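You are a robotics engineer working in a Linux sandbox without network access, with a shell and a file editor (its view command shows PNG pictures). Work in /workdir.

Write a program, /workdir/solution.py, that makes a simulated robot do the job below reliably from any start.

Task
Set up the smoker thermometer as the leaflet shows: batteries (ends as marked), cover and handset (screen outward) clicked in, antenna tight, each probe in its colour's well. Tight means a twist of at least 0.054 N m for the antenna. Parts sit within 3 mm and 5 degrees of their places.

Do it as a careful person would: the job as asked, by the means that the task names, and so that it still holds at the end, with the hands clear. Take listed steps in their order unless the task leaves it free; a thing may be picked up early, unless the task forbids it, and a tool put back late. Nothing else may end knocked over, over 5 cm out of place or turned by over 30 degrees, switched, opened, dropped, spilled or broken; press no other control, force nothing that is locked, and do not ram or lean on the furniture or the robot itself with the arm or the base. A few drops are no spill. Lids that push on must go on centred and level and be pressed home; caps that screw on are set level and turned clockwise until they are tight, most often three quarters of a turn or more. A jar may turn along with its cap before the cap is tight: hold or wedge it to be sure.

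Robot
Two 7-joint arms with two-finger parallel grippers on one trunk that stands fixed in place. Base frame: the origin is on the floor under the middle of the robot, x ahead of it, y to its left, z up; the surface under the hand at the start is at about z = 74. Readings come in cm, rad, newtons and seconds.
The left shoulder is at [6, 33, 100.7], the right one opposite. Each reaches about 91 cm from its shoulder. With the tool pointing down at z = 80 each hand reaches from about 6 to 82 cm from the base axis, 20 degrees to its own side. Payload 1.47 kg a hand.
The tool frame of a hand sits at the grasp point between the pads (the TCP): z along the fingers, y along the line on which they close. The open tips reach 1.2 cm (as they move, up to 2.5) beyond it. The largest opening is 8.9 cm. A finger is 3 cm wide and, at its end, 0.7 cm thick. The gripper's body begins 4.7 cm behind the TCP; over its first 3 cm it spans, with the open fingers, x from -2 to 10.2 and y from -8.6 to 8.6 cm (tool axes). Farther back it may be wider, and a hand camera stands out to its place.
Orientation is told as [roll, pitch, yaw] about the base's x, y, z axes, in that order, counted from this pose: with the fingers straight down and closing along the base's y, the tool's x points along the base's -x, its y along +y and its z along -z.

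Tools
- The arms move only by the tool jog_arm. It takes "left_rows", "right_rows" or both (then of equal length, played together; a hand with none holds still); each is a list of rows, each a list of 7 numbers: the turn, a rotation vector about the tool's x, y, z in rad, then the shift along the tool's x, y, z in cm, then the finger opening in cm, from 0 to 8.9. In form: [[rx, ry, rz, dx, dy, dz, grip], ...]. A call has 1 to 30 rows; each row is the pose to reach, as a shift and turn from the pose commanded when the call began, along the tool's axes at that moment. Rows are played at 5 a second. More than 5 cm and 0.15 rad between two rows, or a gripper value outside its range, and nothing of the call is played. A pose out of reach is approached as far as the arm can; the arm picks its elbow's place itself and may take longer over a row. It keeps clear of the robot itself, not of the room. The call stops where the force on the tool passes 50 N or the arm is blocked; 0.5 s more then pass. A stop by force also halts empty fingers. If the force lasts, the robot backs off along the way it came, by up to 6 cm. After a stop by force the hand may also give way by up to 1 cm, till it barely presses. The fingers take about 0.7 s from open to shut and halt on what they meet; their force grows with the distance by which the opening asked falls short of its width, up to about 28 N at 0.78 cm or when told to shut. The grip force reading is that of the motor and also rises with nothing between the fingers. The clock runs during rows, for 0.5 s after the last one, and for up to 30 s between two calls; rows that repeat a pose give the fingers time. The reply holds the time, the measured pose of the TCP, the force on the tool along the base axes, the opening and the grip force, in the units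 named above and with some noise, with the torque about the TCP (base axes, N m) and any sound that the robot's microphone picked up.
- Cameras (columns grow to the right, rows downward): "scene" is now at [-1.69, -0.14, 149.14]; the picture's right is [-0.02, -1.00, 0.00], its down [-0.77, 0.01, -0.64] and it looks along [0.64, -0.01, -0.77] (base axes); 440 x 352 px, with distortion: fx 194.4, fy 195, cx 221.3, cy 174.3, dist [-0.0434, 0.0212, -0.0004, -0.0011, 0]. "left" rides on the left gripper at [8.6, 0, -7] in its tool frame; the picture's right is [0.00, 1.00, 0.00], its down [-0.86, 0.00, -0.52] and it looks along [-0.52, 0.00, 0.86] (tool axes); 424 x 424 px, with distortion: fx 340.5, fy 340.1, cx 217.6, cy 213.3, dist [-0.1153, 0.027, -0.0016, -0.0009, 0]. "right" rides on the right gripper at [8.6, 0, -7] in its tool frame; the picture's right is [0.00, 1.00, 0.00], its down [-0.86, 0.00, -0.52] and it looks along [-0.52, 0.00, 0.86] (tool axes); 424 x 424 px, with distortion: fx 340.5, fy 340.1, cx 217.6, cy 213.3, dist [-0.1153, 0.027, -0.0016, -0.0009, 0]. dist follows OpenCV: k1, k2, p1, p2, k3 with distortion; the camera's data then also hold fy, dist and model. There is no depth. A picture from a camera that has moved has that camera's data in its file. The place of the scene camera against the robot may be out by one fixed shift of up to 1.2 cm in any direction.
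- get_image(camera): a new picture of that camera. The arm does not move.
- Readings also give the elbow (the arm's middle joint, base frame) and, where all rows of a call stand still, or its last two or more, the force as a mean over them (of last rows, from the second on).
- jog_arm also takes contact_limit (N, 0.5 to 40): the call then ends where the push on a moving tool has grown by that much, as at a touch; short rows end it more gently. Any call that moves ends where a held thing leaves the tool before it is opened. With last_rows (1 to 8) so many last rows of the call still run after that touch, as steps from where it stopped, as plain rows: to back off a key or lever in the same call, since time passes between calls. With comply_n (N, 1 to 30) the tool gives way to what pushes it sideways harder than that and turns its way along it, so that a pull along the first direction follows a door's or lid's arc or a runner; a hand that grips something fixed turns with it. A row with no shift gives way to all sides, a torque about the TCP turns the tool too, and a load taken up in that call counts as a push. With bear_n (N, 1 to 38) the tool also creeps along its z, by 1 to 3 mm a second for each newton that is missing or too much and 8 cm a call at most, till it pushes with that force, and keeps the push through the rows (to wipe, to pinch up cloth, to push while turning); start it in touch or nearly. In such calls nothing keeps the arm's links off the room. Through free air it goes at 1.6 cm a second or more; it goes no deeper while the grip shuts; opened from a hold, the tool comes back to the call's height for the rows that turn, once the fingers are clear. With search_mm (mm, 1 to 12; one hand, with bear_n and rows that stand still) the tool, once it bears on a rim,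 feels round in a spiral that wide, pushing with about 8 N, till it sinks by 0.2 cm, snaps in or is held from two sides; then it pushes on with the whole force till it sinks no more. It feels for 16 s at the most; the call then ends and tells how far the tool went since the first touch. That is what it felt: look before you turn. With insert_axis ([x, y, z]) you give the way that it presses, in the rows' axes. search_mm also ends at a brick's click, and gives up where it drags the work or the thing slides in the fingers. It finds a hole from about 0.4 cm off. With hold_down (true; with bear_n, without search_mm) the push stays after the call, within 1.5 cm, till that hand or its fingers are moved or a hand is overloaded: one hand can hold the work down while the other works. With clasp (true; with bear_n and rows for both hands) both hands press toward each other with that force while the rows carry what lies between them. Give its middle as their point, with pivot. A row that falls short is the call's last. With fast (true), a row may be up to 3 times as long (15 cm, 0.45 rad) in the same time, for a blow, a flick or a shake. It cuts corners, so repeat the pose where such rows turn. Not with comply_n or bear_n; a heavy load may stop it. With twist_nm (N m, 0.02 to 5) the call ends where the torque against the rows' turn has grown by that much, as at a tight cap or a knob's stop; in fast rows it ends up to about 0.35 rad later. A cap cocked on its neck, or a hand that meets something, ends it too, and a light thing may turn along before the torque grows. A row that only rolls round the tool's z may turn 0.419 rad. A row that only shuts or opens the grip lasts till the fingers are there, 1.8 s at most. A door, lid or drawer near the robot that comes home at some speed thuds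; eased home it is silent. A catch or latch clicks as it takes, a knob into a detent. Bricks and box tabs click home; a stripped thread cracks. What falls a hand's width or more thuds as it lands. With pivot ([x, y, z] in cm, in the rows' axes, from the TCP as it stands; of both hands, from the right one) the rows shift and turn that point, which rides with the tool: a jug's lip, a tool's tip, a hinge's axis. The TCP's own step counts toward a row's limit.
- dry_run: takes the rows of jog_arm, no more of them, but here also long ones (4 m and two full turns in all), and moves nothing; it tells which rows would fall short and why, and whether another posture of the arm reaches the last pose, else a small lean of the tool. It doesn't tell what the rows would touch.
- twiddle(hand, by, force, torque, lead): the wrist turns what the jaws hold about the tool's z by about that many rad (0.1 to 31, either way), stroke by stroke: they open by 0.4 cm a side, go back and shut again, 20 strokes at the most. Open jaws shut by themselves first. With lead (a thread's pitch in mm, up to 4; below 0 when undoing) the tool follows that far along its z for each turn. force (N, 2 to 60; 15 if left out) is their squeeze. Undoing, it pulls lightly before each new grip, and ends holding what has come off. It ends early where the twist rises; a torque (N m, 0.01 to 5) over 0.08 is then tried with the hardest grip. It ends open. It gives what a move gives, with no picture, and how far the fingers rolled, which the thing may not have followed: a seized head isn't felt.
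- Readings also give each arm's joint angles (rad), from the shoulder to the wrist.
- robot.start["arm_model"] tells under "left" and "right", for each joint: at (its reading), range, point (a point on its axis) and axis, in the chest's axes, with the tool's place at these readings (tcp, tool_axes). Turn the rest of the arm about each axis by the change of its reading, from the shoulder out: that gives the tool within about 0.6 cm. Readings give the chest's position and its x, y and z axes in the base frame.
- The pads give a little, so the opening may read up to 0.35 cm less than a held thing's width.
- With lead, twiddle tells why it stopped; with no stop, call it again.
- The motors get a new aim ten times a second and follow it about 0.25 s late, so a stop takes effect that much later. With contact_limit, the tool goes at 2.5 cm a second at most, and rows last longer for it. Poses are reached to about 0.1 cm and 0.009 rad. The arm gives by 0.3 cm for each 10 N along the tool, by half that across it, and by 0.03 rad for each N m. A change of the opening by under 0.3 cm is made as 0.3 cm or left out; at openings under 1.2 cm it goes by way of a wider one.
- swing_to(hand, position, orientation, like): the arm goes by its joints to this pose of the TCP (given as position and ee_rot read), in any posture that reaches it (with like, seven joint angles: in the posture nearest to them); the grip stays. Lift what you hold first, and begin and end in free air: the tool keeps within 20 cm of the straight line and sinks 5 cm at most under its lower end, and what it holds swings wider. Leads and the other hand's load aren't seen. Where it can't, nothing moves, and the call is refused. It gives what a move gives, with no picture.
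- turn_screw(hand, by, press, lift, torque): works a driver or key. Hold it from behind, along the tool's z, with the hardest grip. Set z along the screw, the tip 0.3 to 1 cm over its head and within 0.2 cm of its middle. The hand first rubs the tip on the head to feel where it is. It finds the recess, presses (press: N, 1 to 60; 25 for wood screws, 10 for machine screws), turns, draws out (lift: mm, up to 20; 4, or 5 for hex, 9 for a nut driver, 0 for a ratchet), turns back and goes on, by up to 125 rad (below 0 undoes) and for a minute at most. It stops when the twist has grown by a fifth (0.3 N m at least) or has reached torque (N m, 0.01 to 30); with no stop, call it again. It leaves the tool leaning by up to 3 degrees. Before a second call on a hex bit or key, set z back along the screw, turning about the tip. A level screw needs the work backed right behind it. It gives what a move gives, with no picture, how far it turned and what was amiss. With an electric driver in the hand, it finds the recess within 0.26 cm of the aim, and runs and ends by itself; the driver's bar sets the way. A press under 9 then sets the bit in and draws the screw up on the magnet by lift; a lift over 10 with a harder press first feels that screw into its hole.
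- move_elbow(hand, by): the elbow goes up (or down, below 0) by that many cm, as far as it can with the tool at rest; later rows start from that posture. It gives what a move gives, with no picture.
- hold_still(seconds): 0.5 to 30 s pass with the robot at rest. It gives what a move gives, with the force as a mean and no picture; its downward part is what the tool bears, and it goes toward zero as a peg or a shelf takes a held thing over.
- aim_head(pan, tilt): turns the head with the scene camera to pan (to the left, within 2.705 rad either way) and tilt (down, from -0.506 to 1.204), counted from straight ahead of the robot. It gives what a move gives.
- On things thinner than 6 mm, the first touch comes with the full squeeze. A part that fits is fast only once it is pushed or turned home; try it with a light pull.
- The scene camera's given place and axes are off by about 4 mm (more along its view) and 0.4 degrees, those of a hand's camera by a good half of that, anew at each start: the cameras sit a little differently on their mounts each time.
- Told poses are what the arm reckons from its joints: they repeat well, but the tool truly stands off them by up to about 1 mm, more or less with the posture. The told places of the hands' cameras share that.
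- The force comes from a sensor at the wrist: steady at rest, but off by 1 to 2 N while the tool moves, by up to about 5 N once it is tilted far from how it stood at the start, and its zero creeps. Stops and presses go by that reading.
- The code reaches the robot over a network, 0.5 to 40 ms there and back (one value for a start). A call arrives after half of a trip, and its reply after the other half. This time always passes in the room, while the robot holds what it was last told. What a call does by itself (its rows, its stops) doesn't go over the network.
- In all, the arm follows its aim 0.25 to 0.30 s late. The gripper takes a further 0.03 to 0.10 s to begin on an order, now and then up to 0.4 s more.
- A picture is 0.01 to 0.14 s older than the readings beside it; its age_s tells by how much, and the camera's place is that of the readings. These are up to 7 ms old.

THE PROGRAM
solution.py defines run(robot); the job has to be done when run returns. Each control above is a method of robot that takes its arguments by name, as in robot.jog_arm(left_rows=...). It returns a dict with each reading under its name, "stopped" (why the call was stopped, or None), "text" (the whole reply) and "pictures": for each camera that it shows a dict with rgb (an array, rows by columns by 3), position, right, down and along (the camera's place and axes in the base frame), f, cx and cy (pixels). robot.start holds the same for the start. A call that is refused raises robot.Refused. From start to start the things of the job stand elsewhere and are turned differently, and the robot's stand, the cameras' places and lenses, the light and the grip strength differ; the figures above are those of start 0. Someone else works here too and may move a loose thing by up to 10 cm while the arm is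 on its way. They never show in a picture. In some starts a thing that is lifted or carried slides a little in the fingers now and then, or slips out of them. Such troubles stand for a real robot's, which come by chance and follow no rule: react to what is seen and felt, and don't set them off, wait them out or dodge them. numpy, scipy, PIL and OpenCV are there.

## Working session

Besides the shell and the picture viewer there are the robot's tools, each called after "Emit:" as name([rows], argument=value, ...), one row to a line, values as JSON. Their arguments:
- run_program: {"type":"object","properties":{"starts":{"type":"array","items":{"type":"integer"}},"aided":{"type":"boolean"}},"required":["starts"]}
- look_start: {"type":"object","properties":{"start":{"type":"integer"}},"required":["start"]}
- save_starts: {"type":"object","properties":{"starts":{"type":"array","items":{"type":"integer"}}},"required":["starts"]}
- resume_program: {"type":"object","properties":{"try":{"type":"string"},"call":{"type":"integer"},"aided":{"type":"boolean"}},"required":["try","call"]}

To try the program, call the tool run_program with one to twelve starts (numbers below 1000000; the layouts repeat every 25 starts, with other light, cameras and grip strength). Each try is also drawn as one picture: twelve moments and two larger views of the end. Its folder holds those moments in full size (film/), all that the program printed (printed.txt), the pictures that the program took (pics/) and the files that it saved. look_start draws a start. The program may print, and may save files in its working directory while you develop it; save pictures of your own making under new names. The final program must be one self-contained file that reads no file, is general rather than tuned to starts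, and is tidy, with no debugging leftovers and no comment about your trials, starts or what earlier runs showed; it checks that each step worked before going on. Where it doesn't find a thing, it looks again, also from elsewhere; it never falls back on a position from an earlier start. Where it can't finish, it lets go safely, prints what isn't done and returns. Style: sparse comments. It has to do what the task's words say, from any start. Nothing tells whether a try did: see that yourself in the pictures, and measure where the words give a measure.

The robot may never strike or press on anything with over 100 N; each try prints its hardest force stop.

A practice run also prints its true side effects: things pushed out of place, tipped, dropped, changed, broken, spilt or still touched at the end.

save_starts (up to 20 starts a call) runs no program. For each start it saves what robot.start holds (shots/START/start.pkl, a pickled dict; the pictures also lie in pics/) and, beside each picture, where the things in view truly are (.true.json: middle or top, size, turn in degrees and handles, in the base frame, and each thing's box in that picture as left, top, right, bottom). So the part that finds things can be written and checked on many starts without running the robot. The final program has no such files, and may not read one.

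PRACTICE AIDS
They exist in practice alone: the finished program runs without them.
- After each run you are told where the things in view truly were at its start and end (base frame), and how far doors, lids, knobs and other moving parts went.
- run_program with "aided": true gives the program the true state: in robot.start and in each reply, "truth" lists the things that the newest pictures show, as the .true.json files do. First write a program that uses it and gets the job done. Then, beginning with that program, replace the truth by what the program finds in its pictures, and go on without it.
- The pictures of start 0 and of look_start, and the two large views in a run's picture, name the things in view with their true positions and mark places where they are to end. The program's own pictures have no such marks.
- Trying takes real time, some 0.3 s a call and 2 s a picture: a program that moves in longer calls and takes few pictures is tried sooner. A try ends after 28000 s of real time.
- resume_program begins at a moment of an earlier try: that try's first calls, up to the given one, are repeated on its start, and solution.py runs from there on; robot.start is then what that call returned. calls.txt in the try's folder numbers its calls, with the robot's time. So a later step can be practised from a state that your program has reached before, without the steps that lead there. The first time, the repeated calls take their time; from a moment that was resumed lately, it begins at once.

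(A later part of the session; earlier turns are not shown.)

```bash
cd /workdir && cat src/c_arm.py src/d_vision.py
```

```text
# ---------------------------------------------------------------- arms

class Chain:
    """Kinematics of one arm."""

    def __init__(self, model, chest):
        self.rest = np.array(model['at'])
        self.low, self.high = np.array(model['range']).T + [[0.02], [-0.02]]
        self.points = apply(chest, model['point'])
        self.axes = unit(np.array(model['axis']) @ chest[:3, :3].T)
        axes = Rotation.from_matrix(np.array(model['tool_axes']).T).as_matrix()
        self.tool = chest @ pose(axes, model['tcp'])
        shoulder, elbow, wrist = self.points[[0, 3, 5]]
        self.shoulder = shoulder
        self.length = np.linalg.norm(elbow - shoulder) + np.linalg.norm(wrist - elbow)
        offset = apply(inv(self.tool), wrist)
        self.wrist_back, self.wrist_out = -offset[2], np.hypot(*offset[:2])

    def forward(self, q):
        R, p = np.eye(3), np.zeros(3)
        axes, points = np.empty((2, 7, 3))
        for i in range(7):
            axes[i], points[i] = R @ self.axes[i], R @ self.points[i] + p
            R = R @ rot(self.axes[i] * (q[i] - self.rest[i]))
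            p = points[i] - R @ self.points[i]
        T = pose(R, p) @ self.tool
        return T, np.vstack([np.cross(axes, T[:3, 3] - points).T, 20 * axes.T]), points

    def inverse(self, q, goal, steps=25):
        for _ in range(steps):
            T, J, _ = self.forward(q)
            miss = np.r_[goal[:3, 3] - T[:3, 3], 20 * rotvec(goal @ inv(T))]
            if np.linalg.norm(miss) < 0.02:
                break
            dq = J.T @ np.linalg.solve(J @ J.T + 0.5 * np.eye(6), miss)
            q = np.clip(q + dq * min(1, 0.5 / abs(dq).max()), self.low, self.high)
        return q, np.linalg.norm(miss)

    def slack(self, T):
        """How much farther the arm could stretch with the tool at T."""
        d = apply(inv(T), self.shoulder)
        return self.length - np.hypot(np.hypot(*d[:2]) - self.wrist_out, d[2] + self.wrist_back)

    def guess(self, T):
        d = T[:3, 3] - 20 * T[:3, 2] - self.shoulder
        bearing = np.arctan2(d[1], d[0])
        x = rot(np.cross(T[:3, 2], -Z)) @ T[:3, 0]
        roll = (np.arctan2(x[1], x[0]) - bearing + np.pi) % (2 * np.pi) - np.pi
        sense = np.sign(self.axes[0, 2])
        return np.array([bearing * sense, 0.3, 0, 1.5, 0, 1.2, -roll * sense])

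    def posture(self, T):
        """Joint angles for T with the elbow up, or None."""
        if self.slack(T) < 0.8:
            return None
        seed = self.guess(T)
        for roll in (seed[6], -seed[6] if abs(seed[6]) > 2 else 0):
            q = self.inverse(np.r_[seed[:6], np.clip(roll, -2.7, 2.7)], T)[0]
            for _ in range(4):
                idle = np.linalg.svd(self.forward(q)[1])[2][-1]
                if abs(idle[2]) > 0.15 and abs(q[2]) > 0.02:
                    q = self.inverse(q - idle * np.clip(q[2] / idle[2], -0.4, 0.4), T)[0]
            q, miss = self.inverse(q, T)
            if miss < 0.1:
                return q
        return None

    def links(self, q):
        """Boxes round the forearm and the wrist."""
        points = self.forward(q)[2]
        out = []
        for a, b in ((points[3], points[5]), (points[5], points[6])):
            span = boxes((-4, np.linalg.norm(b - a) + 4, -5, 5, -5, 5))
            out.append(moved(frame(b - a, Z + 0.01 * X, a), span))
        return np.vstack(out)


class Arm:
    def __init__(self, bot, side):
        self.bot, self.side = bot, side
        start = bot.last
        chest = pose(np.array(start['chest axes']).T, start['chest position'])
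        self.chain = Chain(start['arm_model'][side], chest)
        self.aim = self.pose
        self.grip = OPEN
        self.part = self.gripped = self.gripped_width = None
        self.camera = inv(self.pose) @ camera_pose(start['pictures'][side])
        self.gains = np.ones(3)
        self.home = pose(pointing_down(np.pi), self.chain.shoulder + [24, 0.24 * self.chain.shoulder[1], 8])

    def read(self, name):
        return np.array(self.bot.last[f'{self.side}_{name}'], float)

    @property
    def pose(self):
        roll, pitch, yaw = self.read('ee_rot')
        return pose(pointing_down(yaw, pitch, roll), self.read('position'))

    @property
    def width(self):
        return float(self.read('grip_width'))

    @property
    def joints(self):
        return self.read('joint angles')

    def solids(self, T):
        load = moved(self.part.held, self.part.shape) if self.part else boxes()
        return moved(T, np.vstack([gripper(round(self.width, 1)), load]))

    def command(self, name, **arguments):
        reply = self.bot.call(name, **arguments)
        if self.part and reply['stopped'] and 'as was asked' not in reply['stopped']:
            self.bot.call('hold_still', seconds=0.5)
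        if self.part and abs(self.width - self.gripped) > 0.5:
            self.aim = self.pose
            raise Slipped(f'the {self.part.name} slipped')
        return reply

    def play(self, poses, **options):
        """Runs through the poses; tells whether it got to the end."""
        for k in range(0, len(poses), 30):
            batch, origin = poses[k:k + 30], self.aim
            rows = [[*rotvec(T), *T[:3, 3], self.grip] for T in inv(origin) @ np.array(batch)]
            reply = self.command('jog_arm', **{f'{self.side}_rows': np.array(rows).tolist()}, **options)
            self.aim = batch[-1]
            if reply['stopped']:
                way, now = self.aim[:3, 3] - origin[:3, 3], self.pose
                if 'contact_limit' in options and angle_between(origin, self.aim) < 0.01:
                    along = unit(way) * (unit(way) @ (now[:3, 3] - origin[:3, 3]))
                    self.aim = shift(along) @ origin
                else:
                    self.aim = now
                return False
        return True

    def line(self, goal, step=2.5, rest=0, **options):
        start = self.aim
        way, spin = goal[:3, 3] - start[:3, 3], rotvec(goal @ inv(start))
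        n = int(max(1, np.ceil(np.linalg.norm(way) / step), np.ceil(np.linalg.norm(spin) / 0.12)))
        poses = [pose(rot(spin * u) @ start[:3, :3], start[:3, 3] + way * u) for u in np.arange(1, n + 1) / n]
        return self.play(poses + [goal] * rest, **options)

    def exactly(self, goal):
        """The aim that brings the tool to a near goal, given how far it stands off its present aim."""
        return goal @ inv(self.pose) @ self.aim

    def step(self, way, **options):
        return self.line(shift(way) @ self.aim, **options)

    def touch(self, goal, force=2.5, step=0.2):
        """Moves to the goal unless it meets something, twice at the same place; tells whether it did."""
        met = None
        for _ in range(4):
            if self.line(goal, step, contact_limit=force):
                return False
            if met is not None and distance(met, self.pose) < 0.15:
                break
            met = self.pose
        return True

    def lower(self, depth):
        """Goes down, slowly at both ends, till it meets something; tells whether it did."""
        stages = [(1.4, 0.2), (depth - 2.6, 0.45), (1.2, 0.2)] if depth > 3.5 else [(depth, 0.2)]
        return any(self.touch(raised(self.aim, -way), 2.5 if step < 0.3 else 3.5, step) for way, step in stages)

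    def back_off(self, way=4.5):
        self.line(self.aim @ shift(-way * Z), step=1.2)

    def set_grip(self, width):
        if width != self.grip:
            self.grip = width
            self.play([self.aim])

    def press(self, force, depth):
        """Pushes down, yielding sideways, till a click, that force or that depth; tells whether it clicked."""
        start, origin, zero = self.aim, self.pose, self.read('force')
        outward = unit((start[:3, 3] - self.chain.shoulder) * [1, 1, 0])
        offset, clicks = np.zeros(3), self.bot.clicks
        for _ in range(14):
            felt, gone = self.read('force') - zero, (self.pose - origin)[:3, 3]
            if felt[2] > force - 1 or -gone[2] > depth or np.hypot(*gone[:2]) > 0.35 or self.bot.clicks > clicks:
                break
            more = min(force - felt[2] + 0.5, 6 if felt[2] > 1.5 else 4)
            offset += [0.03 * felt[0], 0.03 * felt[1], -0.07 * more]
            # The arm's give carries the tool outward under load.
            creep = 0.026 * (max(felt[2], 0) + (more if felt[2] > 1.5 else more / 2))
            self.play([shift(offset - creep * outward) @ start] * 3)
        self.line(pose(start[:3, :3], self.pose[:3, 3]), rest=1)
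        return self.bot.clicks > clicks

    def feel_round(self):
        """Bears lightly on a rim and circles till the held part sinks in."""
        self.command('jog_arm', **{f'{self.side}_rows': [[0, 0, 0, 0, 0, 0, self.grip]] * 2}, bear_n=4, search_mm=4,
                     insert_axis=(-self.aim[2, :3]).tolist())
        self.aim = pose(self.aim[:3, :3], self.pose[:3, 3])

    def joint_path(self, q0, q1):
        n = int(max(2, np.ceil(abs(q1 - q0)[:6].max() / 0.05), np.ceil(abs(q1 - q0)[6] / 0.1)))
        return q0 + (q1 - q0) * np.linspace(0, 1, n + 1)[:, None]

    def clearance(self, qs, obstacles):
        return min(gap(np.vstack([self.solids(self.chain.forward(q)[0]), self.chain.links(q)]), obstacles)
                   for q in qs)

    def swing(self, goal, q, splits=4):
        """Goes straight by the joints, in shorter legs if the whole way is refused."""
        try:
            reply = self.command('swing_to', hand=self.side, position=goal[:3, 3].tolist(),
                                 orientation=roll_pitch_yaw(goal), like=q.tolist())
        except self.bot.robot.Refused:
            half = (self.joints + q) / 2
            legs = ((self.chain.forward(half)[0], half), (goal, q))
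            return splits > 0 and all(self.swing(*leg, splits - 1) for leg in legs)
        self.aim = self.pose if reply['stopped'] else goal
        return not reply['stopped']

    def above(self, T, rise, level):
        """T raised, drawn in as far as the reach needs, and with the tool upright if level."""
        R = T[:3, :3]
        if level:
            tilt = np.cross(R[:, 2], -Z)
            R = rot(unit(tilt) * np.arccos(np.clip(-R[2, 2], -1, 1))) @ R
        out = pose(R, T[:3, 3] + rise * Z)
        inward = unit((self.chain.shoulder - T[:3, 3]) * [1, 1, 0])
        for _ in range(30):
            if self.chain.slack(out) > 1.5:
                break
            out = shift(inward) @ out
        return out

    def travel(self, goal):
        """Goes to the goal through free air."""
        self.bot.make_room(self)
        if distance(goal, self.aim) < 2.5 and angle_between(goal, self.aim) < 0.15:
            self.line(self.exactly(goal), step=0.8, rest=1)
            return
        obstacles = self.bot.obstacles(self)
        q_goal = self.chain.posture(goal)
        if q_goal is None:
            raise Trouble('a pose is out of reach')
        routes = [(0, 0, False), (0, 5, False), (5, 0, False), (5, 5, False), (11, 11, False),
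                  (4, 4, True), (11, 11, True), (20, 20, True)]
        floor = self.aim[2, 3]
        for leave, arrive, level in routes:
            leave = leave and max(floor + leave - self.aim[2, 3], 0.1)
            stops = [self.above(T, rise, level) for T, rise in ((self.aim, leave), (goal, arrive)) if rise]
            qs = [self.joints] + [self.chain.posture(T) for T in stops] + [q_goal]
            if leave and not level:
                qs[1] = self.chain.inverse(self.joints, stops[0])[0]
            if any(q is None for q in qs):
                continue
            need = min(2.0, self.clearance([qs[0], qs[-1]], obstacles) - 0.3)
            if any(self.clearance(self.joint_path(a, b), obstacles) < need for a, b in zip(qs, qs[1:])):
                continue
            if all(self.swing(T, q) for T, q in zip(stops + [goal], qs[1:])):
                return
        raise Trouble('found no free way for the arm')

    def picture(self):
        data = self.bot.robot.get_image(camera=self.side)['pictures'][self.side]
        return View(data, self)


# ---------------------------------------------------------------- pictures

def camera_pose(data):
    axes = Rotation.from_matrix(np.c_[data['right'], data['down'], data['along']]).as_matrix()
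    return pose(axes, data['position'])


class View:
    """A picture from a hand's camera."""

    def __init__(self, data, arm):
        self.arm, self.width, self.tool = arm, arm.width, arm.pose
        self.raw = cv2.GaussianBlur(np.asarray(data['rgb'], np.float32), (0, 0), 0.6)
        self.size = np.array(self.raw.shape[1::-1])
        self.focal = np.array([data['f'], data.get('fy', data['f'])], float)
        self.centre = np.array([data['cx'], data['cy']], float)
        self.dist = np.array(data.get('dist', np.zeros(5)), float)
        self.region = True

    @property
    def pose(self):
        return self.tool @ self.arm.camera

    @property
    def rgb(self):
        return self.raw * self.arm.gains.astype(np.float32)

    def pixels(self, Q):
        """Pixels of points in the camera's frame."""
        xy = np.clip(Q[..., :2] / np.maximum(Q[..., 2:], 0.1), -1.3, 1.3)
        k1, k2, p1, p2, k3 = self.dist
        r2 = (xy ** 2).sum(-1, keepdims=True)
        bent = xy * (1 + r2 * (k1 + r2 * (k2 + r2 * k3)) + 2 * (xy @ [p2, p1])[..., None]) + r2 * [p2, p1]
        return self.centre + self.focal * bent

    def project(self, P):
        return self.pixels(apply(inv(self.pose), P))

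    def within(self, uv, margin=4):
        return ((uv >= margin) & (uv < self.size - 1 - margin)).all(-1)

    def rays(self, uv):
        K = np.array([[self.focal[0], 0, self.centre[0]], [0, self.focal[1], self.centre[1]], [0, 0, 1]])
        xy = cv2.undistortPoints(np.asarray(uv, float).reshape(-1, 1, 2), K, self.dist)[:, 0]
        return unit(np.c_[xy, np.ones(len(xy))] @ self.pose[:3, :3].T)

    def at_height(self, uv, z):
        eye, rays = self.pose[:3, 3], self.rays(uv)
        return eye + rays * ((z - eye[2]) / np.minimum(rays[:, 2], -0.05))[:, None]

    def sees(self, P, blocks):
        blocks = np.vstack([blocks, moved(self.tool, fingers(self.width))])
        return self.within(self.project(P)) & ~hidden(P, self.pose[:3, 3], blocks)

    def colours(self, P):
        return sample(self.rgb, self.project(P))

    def mask(self, tone):
        hsv = cv2.cvtColor(self.rgb, cv2.COLOR_RGB2HSV)
        hsv[..., 0] = (hsv[..., 0] + 30) % 360 - 30
        ranges = [cv2.inRange(hsv, np.float32(low), np.float32(high)) for low, high in SHADES[tone]]
        return np.any(ranges, 0) & self.region

    def keep_to_changes(self, before, height):
        """Limits the masks to what differs from an earlier picture from the same place."""
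        pixels = np.indices(self.size).T
        then = before.colours(self.at_height(pixels, height).reshape(*pixels.shape[:2], 3))
        now, then = (np.log(cv2.GaussianBlur(image.mean(2), (0, 0), 1) + 6) for image in (self.rgb, then))
        now, near = now - np.median(now - then), np.ones((3, 3), np.uint8)
        changed = np.maximum(cv2.erode(then, near) - now, now - cv2.dilate(then, near)) > 0.11
        self.region = cv2.morphologyEx(changed.view(np.uint8), cv2.MORPH_CLOSE, np.ones((7, 7), np.uint8)) > 0

    def shows(self, mask, P):
        return sample(mask.astype(np.float32), self.project(P))

    def hull(self, P):
        """The mask of the pixels that a convex thing covers."""
        mask = np.zeros(self.raw.shape[:2], np.uint8)
        Q = apply(inv(self.pose), P)
        Q = Q[Q[:, 2] > 1]
        if len(Q) > 2:
            cv2.fillConvexPoly(mask, cv2.convexHull(np.round(self.pixels(Q)).astype(np.int32)), 1)
        return mask.view(bool)

    def paint(self, B, grow=2):
        """The same for boxes, together with the fingers."""
        grid = np.array(list(product(np.linspace(-1, 1, 6), repeat=3)))
        B = np.vstack([B, moved(self.tool, fingers(self.width))])
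        mask = np.any([self.hull(b[3] + (grid * b[4]) @ b[:3]) for b in B], 0)
        return cv2.dilate(mask.view(np.uint8), np.ones((2 * grow + 1,) * 2, np.uint8)) > 0


def filled(mask):
    out = mask.astype(np.uint8)
    cv2.drawContours(out, cv2.findContours(out, cv2.RETR_EXTERNAL, cv2.CHAIN_APPROX_SIMPLE)[0], -1, 1, -1)
    return out > 0


def blobs(mask, least):
    """The patches of a mask, each as its own mask, its middle and its area."""
    mask = cv2.morphologyEx(filled(mask).view(np.uint8), cv2.MORPH_OPEN, np.ones((3, 3), np.uint8))
    _, labels, stats, middles = cv2.connectedComponentsWithStats(mask)
    return [(labels == i, middles[i], stats[i, 4]) for i in np.argsort(-stats[:, 4]) if i and stats[i, 4] >= least]


def crossing(eyes, rays):
    """The point nearest to the rays, and how far they miss it."""
    across = [np.eye(3) - np.outer(ray, ray) for ray in rays]
    point = np.linalg.lstsq(np.vstack(across), np.concatenate([A @ e for A, e in zip(across, eyes)]), rcond=None)[0]
    return point, max(np.linalg.norm(A @ (point - e)) for A, e in zip(across, eyes))


def sample(image, uv):
    uv = np.asarray(uv, np.float32)
    flat = uv.reshape(-1, uv.shape[-2], 2)
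    out = cv2.remap(image, flat, None, cv2.INTER_LINEAR, borderMode=cv2.BORDER_REPLICATE)
    return out.reshape(uv.shape[:-1] + image.shape[2:])


# ---------------------------------------------------------------- fitting shapes to edges

def hull_edges(piece, C, focal):
    """Points on the outline of a convex piece with their tangents and outward directions."""
    Q = apply(C, piece.points)
    if Q[:, 2].min() < 1.5:
        return None
    flat = Q[:, :2] / Q[:, 2:] * focal
    a = cv2.convexHull(flat.astype(np.float32), returnPoints=False)[:, 0]
    b = np.roll(a, -1)
    side = flat[b] - flat[a]
    length = np.linalg.norm(side, axis=1) + 1e-9
    ends = np.cumsum(length)
    n = int(np.clip(ends[-1] / piece.spacing, 10, 300))
    s = (np.arange(n) + 0.5) / n * ends[-1]
    before, k, after = (np.searchsorted(ends, (s + d) % ends[-1]) for d in (-2, 0, 2))
    keep = (unit(side[before]) * unit(side[after])).sum(1) > 0.7
    keep &= ~(piece.mute[a[k]] & piece.mute[b[k]])
    k, u = k[keep], 1 - ((ends[k] - s) / length[k])[keep]
    near, far = (1 - u) / Q[a[k], 2], u / Q[b[k], 2]
    tangent = piece.points[b[k]] - piece.points[a[k]]
    P = piece.points[a[k]] + tangent * (far / (near + far))[:, None]
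    return np.stack([P, unit(tangent), unit(P - piece.points.mean(0))], 1), flat[a]


def band_edges(band, eye):
    """The same for the side of a cylinder round the z axis."""
    mid, half = np.arctan2(eye[1], eye[0]), np.arccos(min(band.radius / np.hypot(*eye[:2]), 1))
    rows = []
    for angle in (mid - half, mid + half):
        out = np.array([np.cos(angle), np.sin(angle), 0])
        rows += [(band.radius * out + z * Z, Z, out) for z in np.linspace(band.z0 + 0.3, band.z1 - 0.3, 10)]
    for angle in mid + half * np.linspace(-0.45, 0.45, 5):
        out = np.array([np.cos(angle), np.sin(angle), 0])
        rows += [(band.radius * out + z * Z, np.cross(Z, out), s * Z) for z, s in ((band.z0, -1), (band.z1, 1))]
    return np.array(rows)


def outline(view, body, C, blocks):
    """The visible edge points of a body at C in the camera's frame, each with its piece's tone."""
    eye, edges, rings = inv(C)[:3, 3], [], []
    for piece in body.pieces:
        if isinstance(piece, Band):
            edges.append((piece, band_edges(piece, eye)))
        elif piece.normal is None or unit(eye - piece.points.mean(0)) @ piece.normal > 0.3:
            found = hull_edges(piece, C, view.focal)
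            if found:
                edges.append((piece, found[0]))
                if piece.normal is None:
                    rings.append((piece, found[1]))
    rows = [np.zeros((0, 4, 3))]
    for piece, E in edges:
        Q = apply(C, E[:, 0])
        keep = view.within(view.pixels(Q))
        for other, ring in rings:
            if other is not piece and getattr(piece, 'normal', 0) is None and other.tone == piece.tone:
                side = unit(np.roll(ring, -1, 0) - ring)
                d = (Q[:, :2] / Q[:, 2:] * view.focal)[:, None] - ring
                keep &= (side[:, 0] * d[..., 1] - side[:, 1] * d[..., 0]).min(1) < -2
        tone = np.broadcast_to(unit(np.array(TONES[piece.tone], float)), (len(E), 1, 3))
        rows.append(np.concatenate([E, tone], 1)[keep])
    E = np.concatenate(rows)
    return E[~hidden(E[:, 0], eye, np.vstack([body.blocks, moved(inv(C), blocks)]))] if len(E) else E


def steps(view, image, E, C, reach):
    """The edge points' pixels and normals, and the step in colour at each distance s along the normals."""
    uv, along, out = (view.pixels(apply(C, E[:, 0] + 0.01 * d)) for d in (0, E[:, 1], E[:, 2]))
    tangent = unit(along - uv)
    normal = tangent[:, ::-1] * [1, -1]
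    normal *= np.sign((normal * (out - uv)).sum(1))[:, None]
    s = np.arange(-reach - 1, reach + 1.01, 0.5)
    line = uv[:, None] + s[:, None] * normal[:, None]
    profile = sum(sample(image, line + k * tangent[:, None]) for k in (-1.5, 0, 1.5)) / 3
    drop = profile[:, :-2] - profile[:, 2:]
    drop = (drop[:, :-2] + 2 * drop[:, 1:-1] + drop[:, 2:]) / 4
    drop = np.where(E[:, 3].any(1)[:, None], (drop * E[:, None, 3]).sum(2), np.linalg.norm(drop, axis=2))
    return uv, normal, s[2:-2], drop


def trace(view, image, E, C, reach):
    """Looks across each edge point for the step in colour: its pixel, the normal and the strength."""
    uv, normal, s, drop = steps(view, image, E, C, reach)
    i = np.argmax((drop * (1 - 0.4 * (s / reach) ** 2))[:, 1:-1], 1) + 1
    k = np.arange(len(i))
    i = np.clip(i - 1 + np.argmax([drop[k, i + d] for d in (-1, 0, 1)], 0), 1, len(s) - 2)
    a, b, c = (drop[k, i + d] for d in (-1, 0, 1))
    offset = s[i] + 0.25 * (a - c) / np.minimum(a - 2 * b + c, -1e-6)
    found = (b >= a) & (b >= c) & (b > 3)
    return uv + np.where(found, offset, 0)[:, None] * normal, normal, np.minimum(b / 12, 1) * found


def align(targets, place, spread, reaches):
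    """Finds the parameters x for which the bodies' outlines lie on the pictures' edges.

    A target is a view, a body and what may hide it; place(x) gives each body in its camera's frame.
    Returns x and, for each target, how many points were looked for and how many were met."""
    spread = np.asarray(spread, float)
    x = np.zeros(len(spread))
    images = [view.rgb for view, _, _ in targets]
    covers = [moved(inv(view.pose), blocks) for view, _, blocks in targets]
    for reach in reaches:
        marks = []
        for (view, body, _), image, blocks, C in zip(targets, images, covers, place(x)):
            E = outline(view, body, C, blocks)
            marks.append((view, E[:, 0], *trace(view, image, E, C, reach)) if len(E) else None)
        if not any(marks):
            return x, np.zeros((len(targets), 2))

        def misses(x):
            return np.concatenate([((m[0].pixels(apply(C, m[1])) - m[2]) * m[3]).sum(1)
                                   for m, C in zip(marks, place(x)) if m])

        strength = np.concatenate([m[4] for m in marks if m])
        r = misses(x)
        J = np.stack([(misses(x + 1e-3 * d) - r) / 1e-3 for d in np.diag(spread)], 1)
        y = np.zeros(len(x))
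        for scale in np.geomspace(reach / 2, max(reach / 6, 0.45), 6):
            w = strength / (1 + ((r + J @ y) / scale) ** 2)
            y = np.linalg.solve(J.T @ (J * w[:, None]) + np.eye(len(x)), -J.T @ (w * r) - x / spread)
        x = x + y * spread
    met = iter((abs(r + J @ y) < 1.1) & (strength > 0))
    return x, np.array([(len(m[1]), sum(next(met) for _ in m[1])) if m else (0, 0) for m in marks], float)


def nudged(T, x, pivot):
    return pivot @ pose(rot(x[3:6]), x[:3]) @ inv(pivot) @ T


def fit(views, body, T, spread, blocks, reaches=(8, 5, 3, 2), pivot=None):
    """Refines a body's pose. The spread tells how far it may shift and turn in the pivot's frame."""
    pivot = shift(T[:3, 3]) if pivot is None else pivot
    targets = [(v, body, np.vstack([blocks, moved(v.tool, fingers(v.width))])) for v in views]
    cameras = [inv(v.pose) for v in views]
    x, counts = align(targets, lambda x: [C @ nudged(T, x, pivot) for C in cameras], spread, reaches)
    return nudged(T, x, pivot), counts


def agreement(counts, least=12):
    """The share of the outline that was met."""
    looked, met = np.reshape(counts, (-1, 2)).sum(0)
    return met / max(looked, least)
```

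```bash
cd /workdir && cat src/e_parts.py src/f_recognition.py
```

```text
# ---------------------------------------------------------------- parts

Grasp = namedtuple('Grasp', 'tool width opening cost')
NEUTRAL, ORANGE = (0.3, 0.33, 0.37), (0.63, 0.27, 0.1)


def spins(step):
    return [turn(a * DEG * Z) for a in range(0, 360, step)]


def pinch(tip, direction, closing, width, spare, cost):
    """The grasp that has the middle of the fingertips at tip."""
    tool = frame(np.cross(closing, direction), direction, tip - tip_reach(width) * direction)
    return Grasp(tool, width, min(width + spare, OPEN), cost)


def end_grasps(width, heights, spare):
    """Grasps from the upper end of a rod; the fingers' lowest corner comes to one of the heights."""
    return [pinch((z + 1.5 * np.sin(tilt * DEG)) * Z, rot(tilt * DEG * Y) @ -Z, side * Y, width, spare,
                  tilt / 25 + rank / 2)
            for rank, z in enumerate(heights) for tilt in (0, 8, 16, 24, 32) for side in (1, -1)]


def cross_grasps(width, z0, z1, tilts, spares, depth=0.42):
    """Grasps across the stretch of a rod from z0 to z1."""
    out, line = [], np.outer(np.arange(z0, z1, 0.05), Z)
    for tilt, offset, side, spare in product(tilts, np.arange(-7, 8) * 0.4, (1, -1), spares):
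        direction = rot(tilt * DEG * Y) @ -X
        tip = ((z0 + z1) / 2 + offset) * Z - (depth - 1.5 * abs(np.sin(tilt * DEG))) * X
        grasp = pinch(tip, direction, side * Y, width, spare, 0)
        Q = apply(inv(grasp.tool), line)
        pinched = line[(abs(Q[:, 0]) < 1.5) & (Q[:, 2] < tip_reach(width)), 2]
        if len(pinched) > 16:
            cost = abs(pinched.mean() - (z0 + z1) / 2) / 2 + 30 / len(pinched) + 0.5 * (spare < max(spares))
            out.append(grasp._replace(cost=cost + 8 * (0.42 - depth)))
    return out


def length_grasps(length):
    """Grasps of a lying rod by its two ends."""
    return [pinch(-depth * X + offset * Y, -X, side * Z, length, spare, 4 + abs(offset) + (spare < 1.5) - 5 * depth)
            for depth, offset, side, spare in product((0.45, 0.3, 0.15), (0, 0.5, -0.5, 1, -1), (1, -1), (1.6, 0.8))]


def box_grasps(middle, half, costs, bite, tilts, spares, overhang=0.1):
    """Grasps of a box; costs holds the pairs of an approach direction and a closing axis."""
    out = []
    for (straight, closing), cost in costs.items():
        straight, closing = np.array(straight), np.array(closing)
        across = np.cross(straight, closing)
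        depth, length, width = (half @ abs(a) for a in (straight, across, 2 * closing))
        room = int(max(length - 1.5 + overhang, 0) / 0.8)
        for k, tilt, side, spare in product(range(-room, room + 1), tilts, (1, -1), spares):
            reach = min(bite - depth, depth - 0.3 - 1.5 * abs(np.sin(tilt * DEG)))
            direction = rot(tilt * DEG * closing) @ straight
            tip = middle + reach * straight + 0.8 * k * across
            if length < 1.5:
                tip = tip + 0.5 * bite * np.tan(tilt * DEG) * np.cross(closing, straight)
            out.append(pinch(tip, direction, side * closing, width, spare,
                             cost + abs(k) / 2 + abs(tilt) / 25 + 0.5 * (spare < max(spares))))
    return out


class Part:
    """A loose part.

    core: the corners of the piece by whose tone it is found; shape: boxes round it; rests: the ways
    it may lie, the safest first; flip_axes: half turns that leave the core as it is; marks: points,
    with the way they face and their colour, that tell those flips apart; turns: turns about z that
    change nothing; seat: its place in the dock's frame; entry and rim: its height over the seat when
    it has gone in freely and when it has missed; play: how far it may be off and still go in."""
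    turns, marks, round, large, snug, proof = [np.eye(4)], [], False, False, False, 0.6

    def __init__(self, name, seat, lead):
        self.name, self.seat, self.lead = name, seat, np.array(lead, float)
        self.place = self.holder = self.held = self.source = None
        self.stands, self.views, self.failed = [], [], []
        self.done = self.clicked = self.faint = False
        self.middle = (self.core.min(0) + self.core.max(0)) / 2
        self.flips = [shift(self.middle) @ turn(np.pi * axis) @ shift(-self.middle) for axis in self.flip_axes]

    @property
    def pose(self):
        return self.holder.aim @ self.held if self.holder else self.place

    def facing(self, T):
        """The way that the side faces from which the part has to be seen, if there is one."""
        return None

    def levelled(self, T):
        """The same pose, for a round part with its y axis level."""
        if not self.round:
            return T
        y = np.cross(Z, T[:3, 2]) if abs(T[2, 2]) < 0.995 else Y
        return frame(np.cross(y, T[:3, 2]), T[:3, 2], T[:3, 3])


class Battery(Part):
    """Its z axis points to the white plus end."""
    tone, round, turns, flip_axes = 'green', True, spins(5), [0 * Y, Y]
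    core = lathe((0.7, -2.5), (0.7, 1.0))
    shape = boxes((-0.7, 0.7, -0.7, 0.7, -2.5, 2.5))
    body = Body([Band(0.7, -2.5, 1.0, 'green'), Band(0.7, 1.0, 2.45, 'any')], boxes())
    marks = [(p, unit(p * [1, 1, 0]), NEUTRAL) for p in lathe((0.7, 1.4), (0.7, 1.7), (0.7, 2.0))]
    rests = [rot(90 * DEG * Y)]
    grasps = (cross_grasps(1.4, -2.4, 2.4, (0, 8, -8, 18, -18, 30, -30, 45, -45), (1.5, 0.6))
              + cross_grasps(1.4, -2.4, 2.4, (0, 12, -12), (0.9,), 0.24) + length_grasps(5.0))
    entry, rim, play = 0.55, 1.5, 0.14


class Cover(Part):
    """Its x axis is the long one and its tab points along z."""
    tone, large, turns, flip_axes = 'dark', True, [np.eye(4), turn(np.pi * Z)], [0 * X, X]
    shape = boxes((-5, 5, -3, 3, -0.1, 0.1), (-1.7, 1.7, -0.7, 0.7, 0.1, 1.4),
                  (4.2, 4.55, -2.55, 2.55, -0.8, -0.1), (-4.55, -4.2, -2.55, 2.55, -0.8, -0.1))
    core = corners(shape)[0]
    body = Body([solid(P, 'any' if i == 1 else 'dark') for i, P in enumerate(corners(shape))], shape)
    rests = [np.eye(3), rot(25 * DEG * X), rot(-25 * DEG * X)]
    grasps = (box_grasps(0.75 * Z, shape[1, 4], {((0, 0, -1), (0, 1, 0)): 0, ((0, 0, -1), (1, 0, 0)): 1},
                         1.0, (0, 8, -8, 16, -16), (2.4, 1.2))
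              + box_grasps(0 * Z, np.array([4, 3, 1.0]), {((0, 0, 1), (0, 1, 0)): 2}, 1.4, (0,), (2.4,)))
    entry, rim, play, snug = 0.13, 0.72, 0.2, True


class Antenna(Part):
    """Its origin is at the threaded end."""
    tone, round, turns, flip_axes = 'dark', True, spins(10), [0 * Y, Y]
    core = lathe((0.63, 0), (0.63, 7.8))
    shape = boxes((-0.9, 0.9, -0.9, 0.9, 0, 2.3), (-0.63, 0.63, -0.63, 0.63, 2.3, 7.8))
    body = Body([solid(lathe((0.9, 0), (0.9, 2.2), (0.63, 2.7)), 'dark', None, 4),
                 solid(lathe((0.63, 2.2), (0.63, 7.2), (0.4, 7.8)), 'dark', None, 4)], boxes())
    rests = [rot(93 * DEG * Y), np.eye(3)]
    grasps = end_grasps(1.27, (4.4, 3.2), 2.2) + cross_grasps(1.27, 2.8, 7.2, (30, 0, -30, -45, -60), (1.6, 0.6))
    entry, rim, play, snug = 0.5, 0.9, 0.2, True


class Probe(Part):
    """Its origin is at the needle's point."""
    round, turns, flip_axes = True, spins(10), [0 * Y, Y]
    core = lathe((0.45, 8.8), (0.75, 9.0), (0.75, 11.7), (0.5, 12.1))
    shape = boxes((-0.75, 0.75, -0.75, 0.75, 8.8, 12.1), (-0.2, 0.2, -0.2, 0.2, 0, 8.8))
    rests = [rot(86 * DEG * Y), np.eye(3)]
    grasps = end_grasps(1.5, (9.4,), 1.2) + cross_grasps(1.5, 9, 11.7, range(-45, 46, 15), (1.6, 0.6))
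    entry, rim, play, proof = 0.0, 8.8, 0.3, 0.3

    def __init__(self, colour):
        super().__init__(f'{colour} probe', shift(WELLS[colour] - 8.8 * Z), (4.5, -22.5, 10.8))
        self.tone = colour
        self.stands = [shift([4.5, -16.5 - 4 * k, 0.4]) for k in range(4)]
        needle = solid(lathe((0.02, 0), (0.2, 0.8), (0.2, 8.8)), 'any', lambda P: P[:, 2] > 8, 4)
        self.body = Body([solid(self.core, colour, None, 4), needle], boxes((-0.55, 0.55, -0.55, 0.55, 9, 11.7)))


class Handset(Part):
    """Its screen faces -x and lies toward +z, above the buttons."""
    tone, large, flip_axes = 'orange', True, [0 * X, X, Y, Z]
    shape = boxes((-0.9, 0.9, -2.8, 2.8, -3.9, 3.9))
    core = chamfered(shape, 0.2)
    body = Body([solid(core, 'orange')], boxes())
    marks = [(np.array([x, y, z]), np.sign(x) * X, NEUTRAL if x < 0 < z else ORANGE)
             for x in (-0.9, 0.9) for y in (-0.8, 0.8) for z in (-2.2, -1.9, 1.9, 2.2)]
    rests = [rot(90 * DEG * Y), np.eye(3), rot(90 * DEG * X)]
    grasps = box_grasps(0 * Z, shape[0, 4], {
        (tuple(s * d), tuple(c)): cost for s in (1, -1) for d, c, cost in (
            (X, Y, 0), (Z, Y, 0), (X, Z, 1.5), (Z, X, 1), (Y, X, 1))}, 1.7, (0, 12, -12, 24, -24), (2.2, 1.0))
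    grasps += box_grasps(0 * Z, shape[0, 4], {((s, 0, 0), (0, 1, 0)): 3 for s in (1, -1)}, 1.1, (0, 12, -12), (0.8,), 1.7)
    entry, rim, play, snug = 0.1, 1.5, 0.2, True

    def facing(self, T):
        return -T[:3, 0]


# ---------------------------------------------------------------- recognising things

PADS = 1.5 * Z
# How a part may move between the pads: down, sideways and by a swing; last, the camera's error across.
SLIDES = np.array([(sink, *aside, error) for sink, aside, error in product(
    np.arange(-3, 40) * 0.04, [(0, k * 0.025) for k in range(-20, 21)] + [(k * 0.05, 0) for k in range(-12, 13)],
    (0, -0.08, 0.08))])


def spot_dock(view):
    """The dock's pose, from the coloured wells, or None."""
    height = TABLE_Z + BOARD_THICKNESS + TOWER_TOP
    seen = {tone: [view.at_height(b[1], height)[0] for b in blobs(view.mask(tone), 20)[:12]] for tone in WELLS}
    best, most = None, 0.5
    for first, second in (('green', 'blue'), ('red', 'green')):
        for a, b, yaw in product(seen[first], seen[second], (0, -0.12, 0.12)):
            if abs(np.linalg.norm(a - b) - np.linalg.norm(WELLS[first] - WELLS[second])) < 0.7:
                T = frame(rot(yaw * Z) @ np.cross(a - b, Z), Z, a) @ shift(-WELLS[first])
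                T, counts = fit([view], dock_body(False), T, (2, 2, 0.002, 0.002, 0.002, 0.2), boxes(),
                                (14, 10, 6, 3, 2))
                if agreement(counts, 80) > most:
                    best, most = T, agreement(counts, 80)
    return best


def calibrate(arm, views, dock):
    """Fits the dock and the camera's seat on the hand to several pictures at once."""
    targets = [(v, dock_body(), moved(v.tool, fingers(v.width))) for v in views]

    def place(x):
        camera = arm.camera @ pose(rot(x[9:]), x[6:9])
        return [inv(v.tool @ camera) @ nudged(dock, x, dock) for v in views]

    spread = (1, 1, 0.002, 0.002, 0.002, 0.05, 0.4, 0.4, 0.6, 0.006, 0.006, 0.006)
    x, counts = align(targets, place, spread, (14, 10, 6, 3, 2, 2))
    if agreement(counts) < 0.6:
        raise Trouble('the dock looks different from different sides')
    arm.camera = arm.camera @ pose(rot(x[9:]), x[6:9])
    return nudged(dock, x, dock)


def balance(arm, views, dock):
    """Sets the camera's gains so that the dock's deck is a fixed grey."""
    P = apply(dock, list(product(np.linspace(-1, 2, 4), np.r_[-11:2, 8:12], [DECK])))
    blocks = moved(dock, DOCK_TOP)
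    arm.gains = arm.gains * 70 / np.median(np.vstack([v.colours(P)[v.sees(P, blocks)] for v in views]), 0)


def plus_side(views, dock, slot):
    """Which way along y the mark in a slot has its plus end: the end that is not green."""
    blocks, votes = moved(dock, np.vstack([DOCK_BASE, DOCK_TOP])), 0.0
    P = apply(dock, [(slot, y, BAY_FLOOR + 0.02) for y in (3.3, 5.75)])
    for view in views:
        votes += (view.sees(P, blocks) * (2 * view.shows(view.mask('green'), P) - 1)) @ [1, -1]
    return 1 if votes > 0 else -1


def spot_leaflet(views, board):
    """The pose of the leaflet that stands behind the board, or None."""
    def rim(by):
        foot = [(x, -14.1 + by, 0) for x in np.linspace(-20, 20, 21)]
        return apply(LEAFLET_FACE, foot + [(s * (21 - by), y, 0) for s in (1, -1) for y in range(-13, -6)])

    tries = np.array([board @ pose(rot(yaw * DEG * Z), (x, y, -BOARD_THICKNESS)) for x, y, yaw in product(
        np.arange(22.5, 38, 0.7), np.arange(-16, 17, 1.0), range(-14, 15, 2))])
    blocks, scores = moved(board, np.vstack([FLOORS[:1], DOCK_TOP, FIXTURES])), np.zeros(len(tries))
    for view in views:
        usable = ~view.paint(blocks)
        paper = view.mask('paper') & usable
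        inside, outside = (rim(by) @ tries[:, :3, :3].transpose(0, 2, 1) + tries[:, None, :3, 3] for by in (0.6, -0.8))
        both = view.within(view.project(inside)) & view.within(view.project(outside))
        scores += (both * view.shows(paper, inside) * view.shows(usable & ~paper, outside)).sum(1)
    tent = [(x, y, z) for y in (-21, 21) for x, z in ((-9.65, 0), (9.65, 0), (0, 26.5))]
    T, counts = fit(views, Body([solid(tent, 'paper')], boxes()), tries[scores.argmax()],
                    (1, 1, 0.002, 0.002, 0.002, 0.05), blocks)
    return T if counts[:, 1].sum() > 25 else None


def overlap(part, T, sightings):
    """How well the core's outline covers the patches that were seen."""
    shared = whole = 0
    for view, blob, usable in sightings:
        covered = view.hull(apply(T, part.core)) & usable
        shared += np.count_nonzero(covered & blob)
        whole += np.count_nonzero(covered | blob)
    return shared / max(whole, 1)


def mismatch(part, T, views, blocks):
    """How far the colours at a part's marks are from what they should be."""
    misses = []
    for view in views:
        points, normals, colours = map(np.array, zip(*part.marks))
        P = apply(T, points)
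        facing = (normals @ T[:3, :3].T * unit(view.pose[:3, 3] - P)).sum(1) > 0.3
        rgb = view.colours(P)
        dimness = 1 - rgb.max(1) / (1.2 * view.colours(apply(T, [part.middle])).max() + 1)
        miss = abs(rgb / (rgb.sum(1, keepdims=True) + 1) - colours).sum(1) + 0.3 * np.maximum(dimness, 0)
        misses += list(np.minimum(miss, 0.4)[facing & view.sees(P, blocks)])
    return np.mean(misses) if misses else 0.15


def likeness(part, T, counts, views, blocks):
    """From 0 to 1: how well both the edges and the tone bear out a fitted pose."""
    P = apply(T, part.middle + np.vstack([k * (part.core - part.middle) for k in (0.3, 0.55, 0.8)]))
    tones = np.concatenate([v.shows(filled(v.mask(part.tone)), P)[v.sees(P, blocks)] for v in views])
    return agreement(counts) * min(1, 1.2 * tones.sum() / max(len(tones), 5))


def rough_poses(part, views, usable, spot, radius):
    """Poses that roughly explain the patches of the part's tone near a spot."""
    size, options = np.ptp(part.core, axis=0).max(), []
    for view, mask in zip(views, usable):
        eye = view.pose[:3, 3]
        found = [(view, blob, mask, view.rays(middle)[0])
                 for blob, middle, _ in blobs(view.mask(part.tone) & mask, 40)[:12]]
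        options.append([f for f in found if np.linalg.norm(np.cross(f[3], spot - eye)) < radius + size / 2])
    pairs = []
    for seen in product(*options):
        point, miss = crossing([f[0].pose[:3, 3] for f in seen], [f[3] for f in seen])
        if miss < 0.4 + size / 6 and point[2] > TABLE_Z - 1.5:
            pairs.append((np.linalg.norm(point - spot), point, [f[:3] for f in seen]))
    poses = []
    for (_, point, sightings), rest in product(sorted(pairs, key=lambda p: p[0])[:2], part.rests):
        under = -((corners(part.shape) - part.middle) @ rest[2]).min()
        points = [point] + [np.mean([view.at_height(view.project(point), floor + under)[0] for view in views], 0)
                            for floor in TABLE_Z + np.cumsum([0, BOARD_THICKNESS, DECK])]
        yaws = [0] if part.round and rest[2, 2] > 0.99 else range(0, 180, 12)
        tries = [pose(rot(yaw * DEG * Z) @ rest, p) @ shift(-part.middle) for yaw in yaws for p in points]
        poses.append(max(((overlap(part, T, sightings), T) for T in tries), key=lambda p: p[0]))
    return [T for score, T in sorted(poses, key=lambda p: -p[0])[:4] if score > 0.3]


def refine(part, T, views, blocks, reaches=(14, 9, 5, 3, 2), spread=(1, 1, 1, 0.25, 0.25, 0.25)):
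    """The fitted pose of a loose part and its likeness."""
    pivot = shift(apply(T, part.middle))
    if part.round and T[2, 2] > 0.995:
        spread = (*spread[:3], 0.003, 0.003, 0.003)
    pieces = [p._replace(tone='faint') if part.faint and p.tone == 'dark' else p for p in part.body.pieces]
    T, counts = fit(views, Body(pieces, part.body.blocks), T, spread, blocks, reaches, pivot)
    return part.levelled(T), likeness(part, T, counts, views, blocks)


def settled(part, T, view, blocks, floors):
    """The pose laid exactly flat where it nearly rests on a floor, and then fitted to one close picture."""
    middle, P = apply(T, part.middle), corners(part.shape).reshape(-1, 3)
    up = np.eye(3)[abs(T[2, :3]).argmax()] * np.sign(T[2, abs(T[2, :3]).argmax()])
    flat = shift(middle) @ turn(np.cross(T[:3, :3] @ up, Z)) @ shift(-middle) @ T
    for floor in floors[:, 3, 2] + floors[:, 4, 2]:
        F = raised(flat, floor - apply(flat, P)[:, 2].min())
        lift = apply(F, P)[:, 2] - apply(T, P)[:, 2]
        if -0.22 < lift.min() and lift.max() < 0.42:
            T = F
    return refine(part, T, [view], blocks, (3, 2), (0.05, 0.05, 0.001, 0.0003, 0.0003, 0.02))[0]


def best_flip(part, T, views, blocks, floors):
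    """The likeliest of the poses that share the core's outline, and its likeness."""
    results = []
    for k, flip in enumerate(part.flips):
        F, score = refine(part, T @ flip, views, blocks, (6, 3, 2), (0.4, 0.4, 0.4, 0.1, 0.1, 0.1))
        afloat = np.clip(abs(gap(moved(F, part.shape), np.vstack([blocks, floors]))) - 0.15, 0, 1)
        doubt = 4 * mismatch(part, F, views, blocks) if part.marks else 0.5 * afloat
        results.append((score - doubt + 0.06 * F[2, 2] - 0.01 * k, F, score))
    return max(results, key=lambda r: r[0])[1:]


def recognise(part, views, spot, radius, guesses, blocks, ground, lookalikes):
    """The pose of the part near the spot, or None."""
    def possible(T):
        return gap(moved(T, part.shape[:1]), ground) > -0.5

    fits = [refine(part, T, views, blocks, (6, 4, 2), (0.4, 0.4, 0.2, 0.1, 0.1, 0.1)) for T in guesses]
    fits = [(F, score) for (F, score), T in zip(fits, guesses) if score > 0.62 and distance(F, T) < 1 and possible(F)]
    if fits and not part.marks:
        return max(fits, key=lambda f: f[1])[0]
    if not fits:
        usable = [~view.paint(lookalikes) for view in views]
        fits = [refine(part, T, views, blocks) for T in rough_poses(part, views, usable, spot, radius)]
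    if not fits:
        return None
    T, score = best_flip(part, max(fits, key=lambda f: f[1] + possible(f[0]))[0], views, blocks, ground)
    return T if score > 0.52 and possible(T) else None


def held_pose(part, view, blocks):
    """A large held part's pose in the tool's frame from that hand's own picture, or None."""
    C = inv(view.arm.camera) @ part.held
    E = outline(view, part.body, C, moved(inv(view.pose), np.vstack([blocks, moved(view.tool, fingers(view.width))])))
    if len(E) < 20:
        return None
    E[:, 3] = 0
    uv, normal, s, drop = steps(view, 32 * np.sqrt(view.rgb), E, C, 45)
    peaks = np.clip((drop - 3) / 12, 0, 1) * (drop >= np.roll(drop, 1, 1)) * (drop >= np.roll(drop, -1, 1))
    strength = np.max([np.roll(peaks, k, 1) * (1 - (k / 9) ** 2) for k in range(-8, 9)], 0)
    down = unit(-view.tool[2, :3] * [1, 0, 1])
    R = Rotation.from_rotvec(np.outer(SLIDES[:, 2], Y)).as_matrix()
    p = PADS - R @ PADS + SLIDES[:, [0, 1, 3]] @ [down, np.cross(Y, down), Y]
    P = apply(part.held, E[:, 0]) @ R.transpose(0, 2, 1) + p[:, None]
    across = ((view.pixels(apply(inv(view.arm.camera), P)) - uv) * normal).sum(2)
    support = np.mean([np.interp(d, s, row, 0, 0) for d, row in zip(across.T, strength)], 0)
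    k = np.argmax(support - (SLIDES != 0) @ [0.08, 0.1, 0.15, 0] - abs(SLIDES) @ [0.12, 0.25, 0.8, 0.1])
    held_pose.info = (*SLIDES[k, :3], support[k], support[(SLIDES[:, :3] == 0).all(1)].max(), len(E))
    return pose(R[k], p[k] * [1, 0, 1]) @ part.held if support[k] > 0.5 else None


def slid_pose(part, T, tool, views, blocks):
    """The pose, near T, to which a part has slid between the pads of a tool."""
    pads, fits = tool @ shift(PADS), []
    for swing, sink in product((0, 0.25, -0.25, 0.5, -0.5), (0, 0.8)):
        F, counts = fit(views, part.body, nudged(T, [0, 0, sink, 0, swing, 0], pads),
                        (0.6, 0.03, 0.6, 0.002, 0.15, 0.002), blocks, (14, 9, 5, 3, 2), pads)
        fits.append((likeness(part, F, counts, views, blocks) - 0.1 * angle_between(F, T), F))
    score, F = max(fits, key=lambda f: f[0])
    slid_pose.info = (score, distance(F, T), angle_between(F, T), *([mismatch(part, F @ flip, views, blocks) for flip in part.flips] if part.marks else []))
    if score < 0.45:
        raise Trouble(f"can't make out how the {part.name} lies in the fingers")
    if isinstance(part, Handset):
        F = min((F @ flip for flip in part.flips), key=lambda G: mismatch(part, G, views, blocks))
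    return F
```

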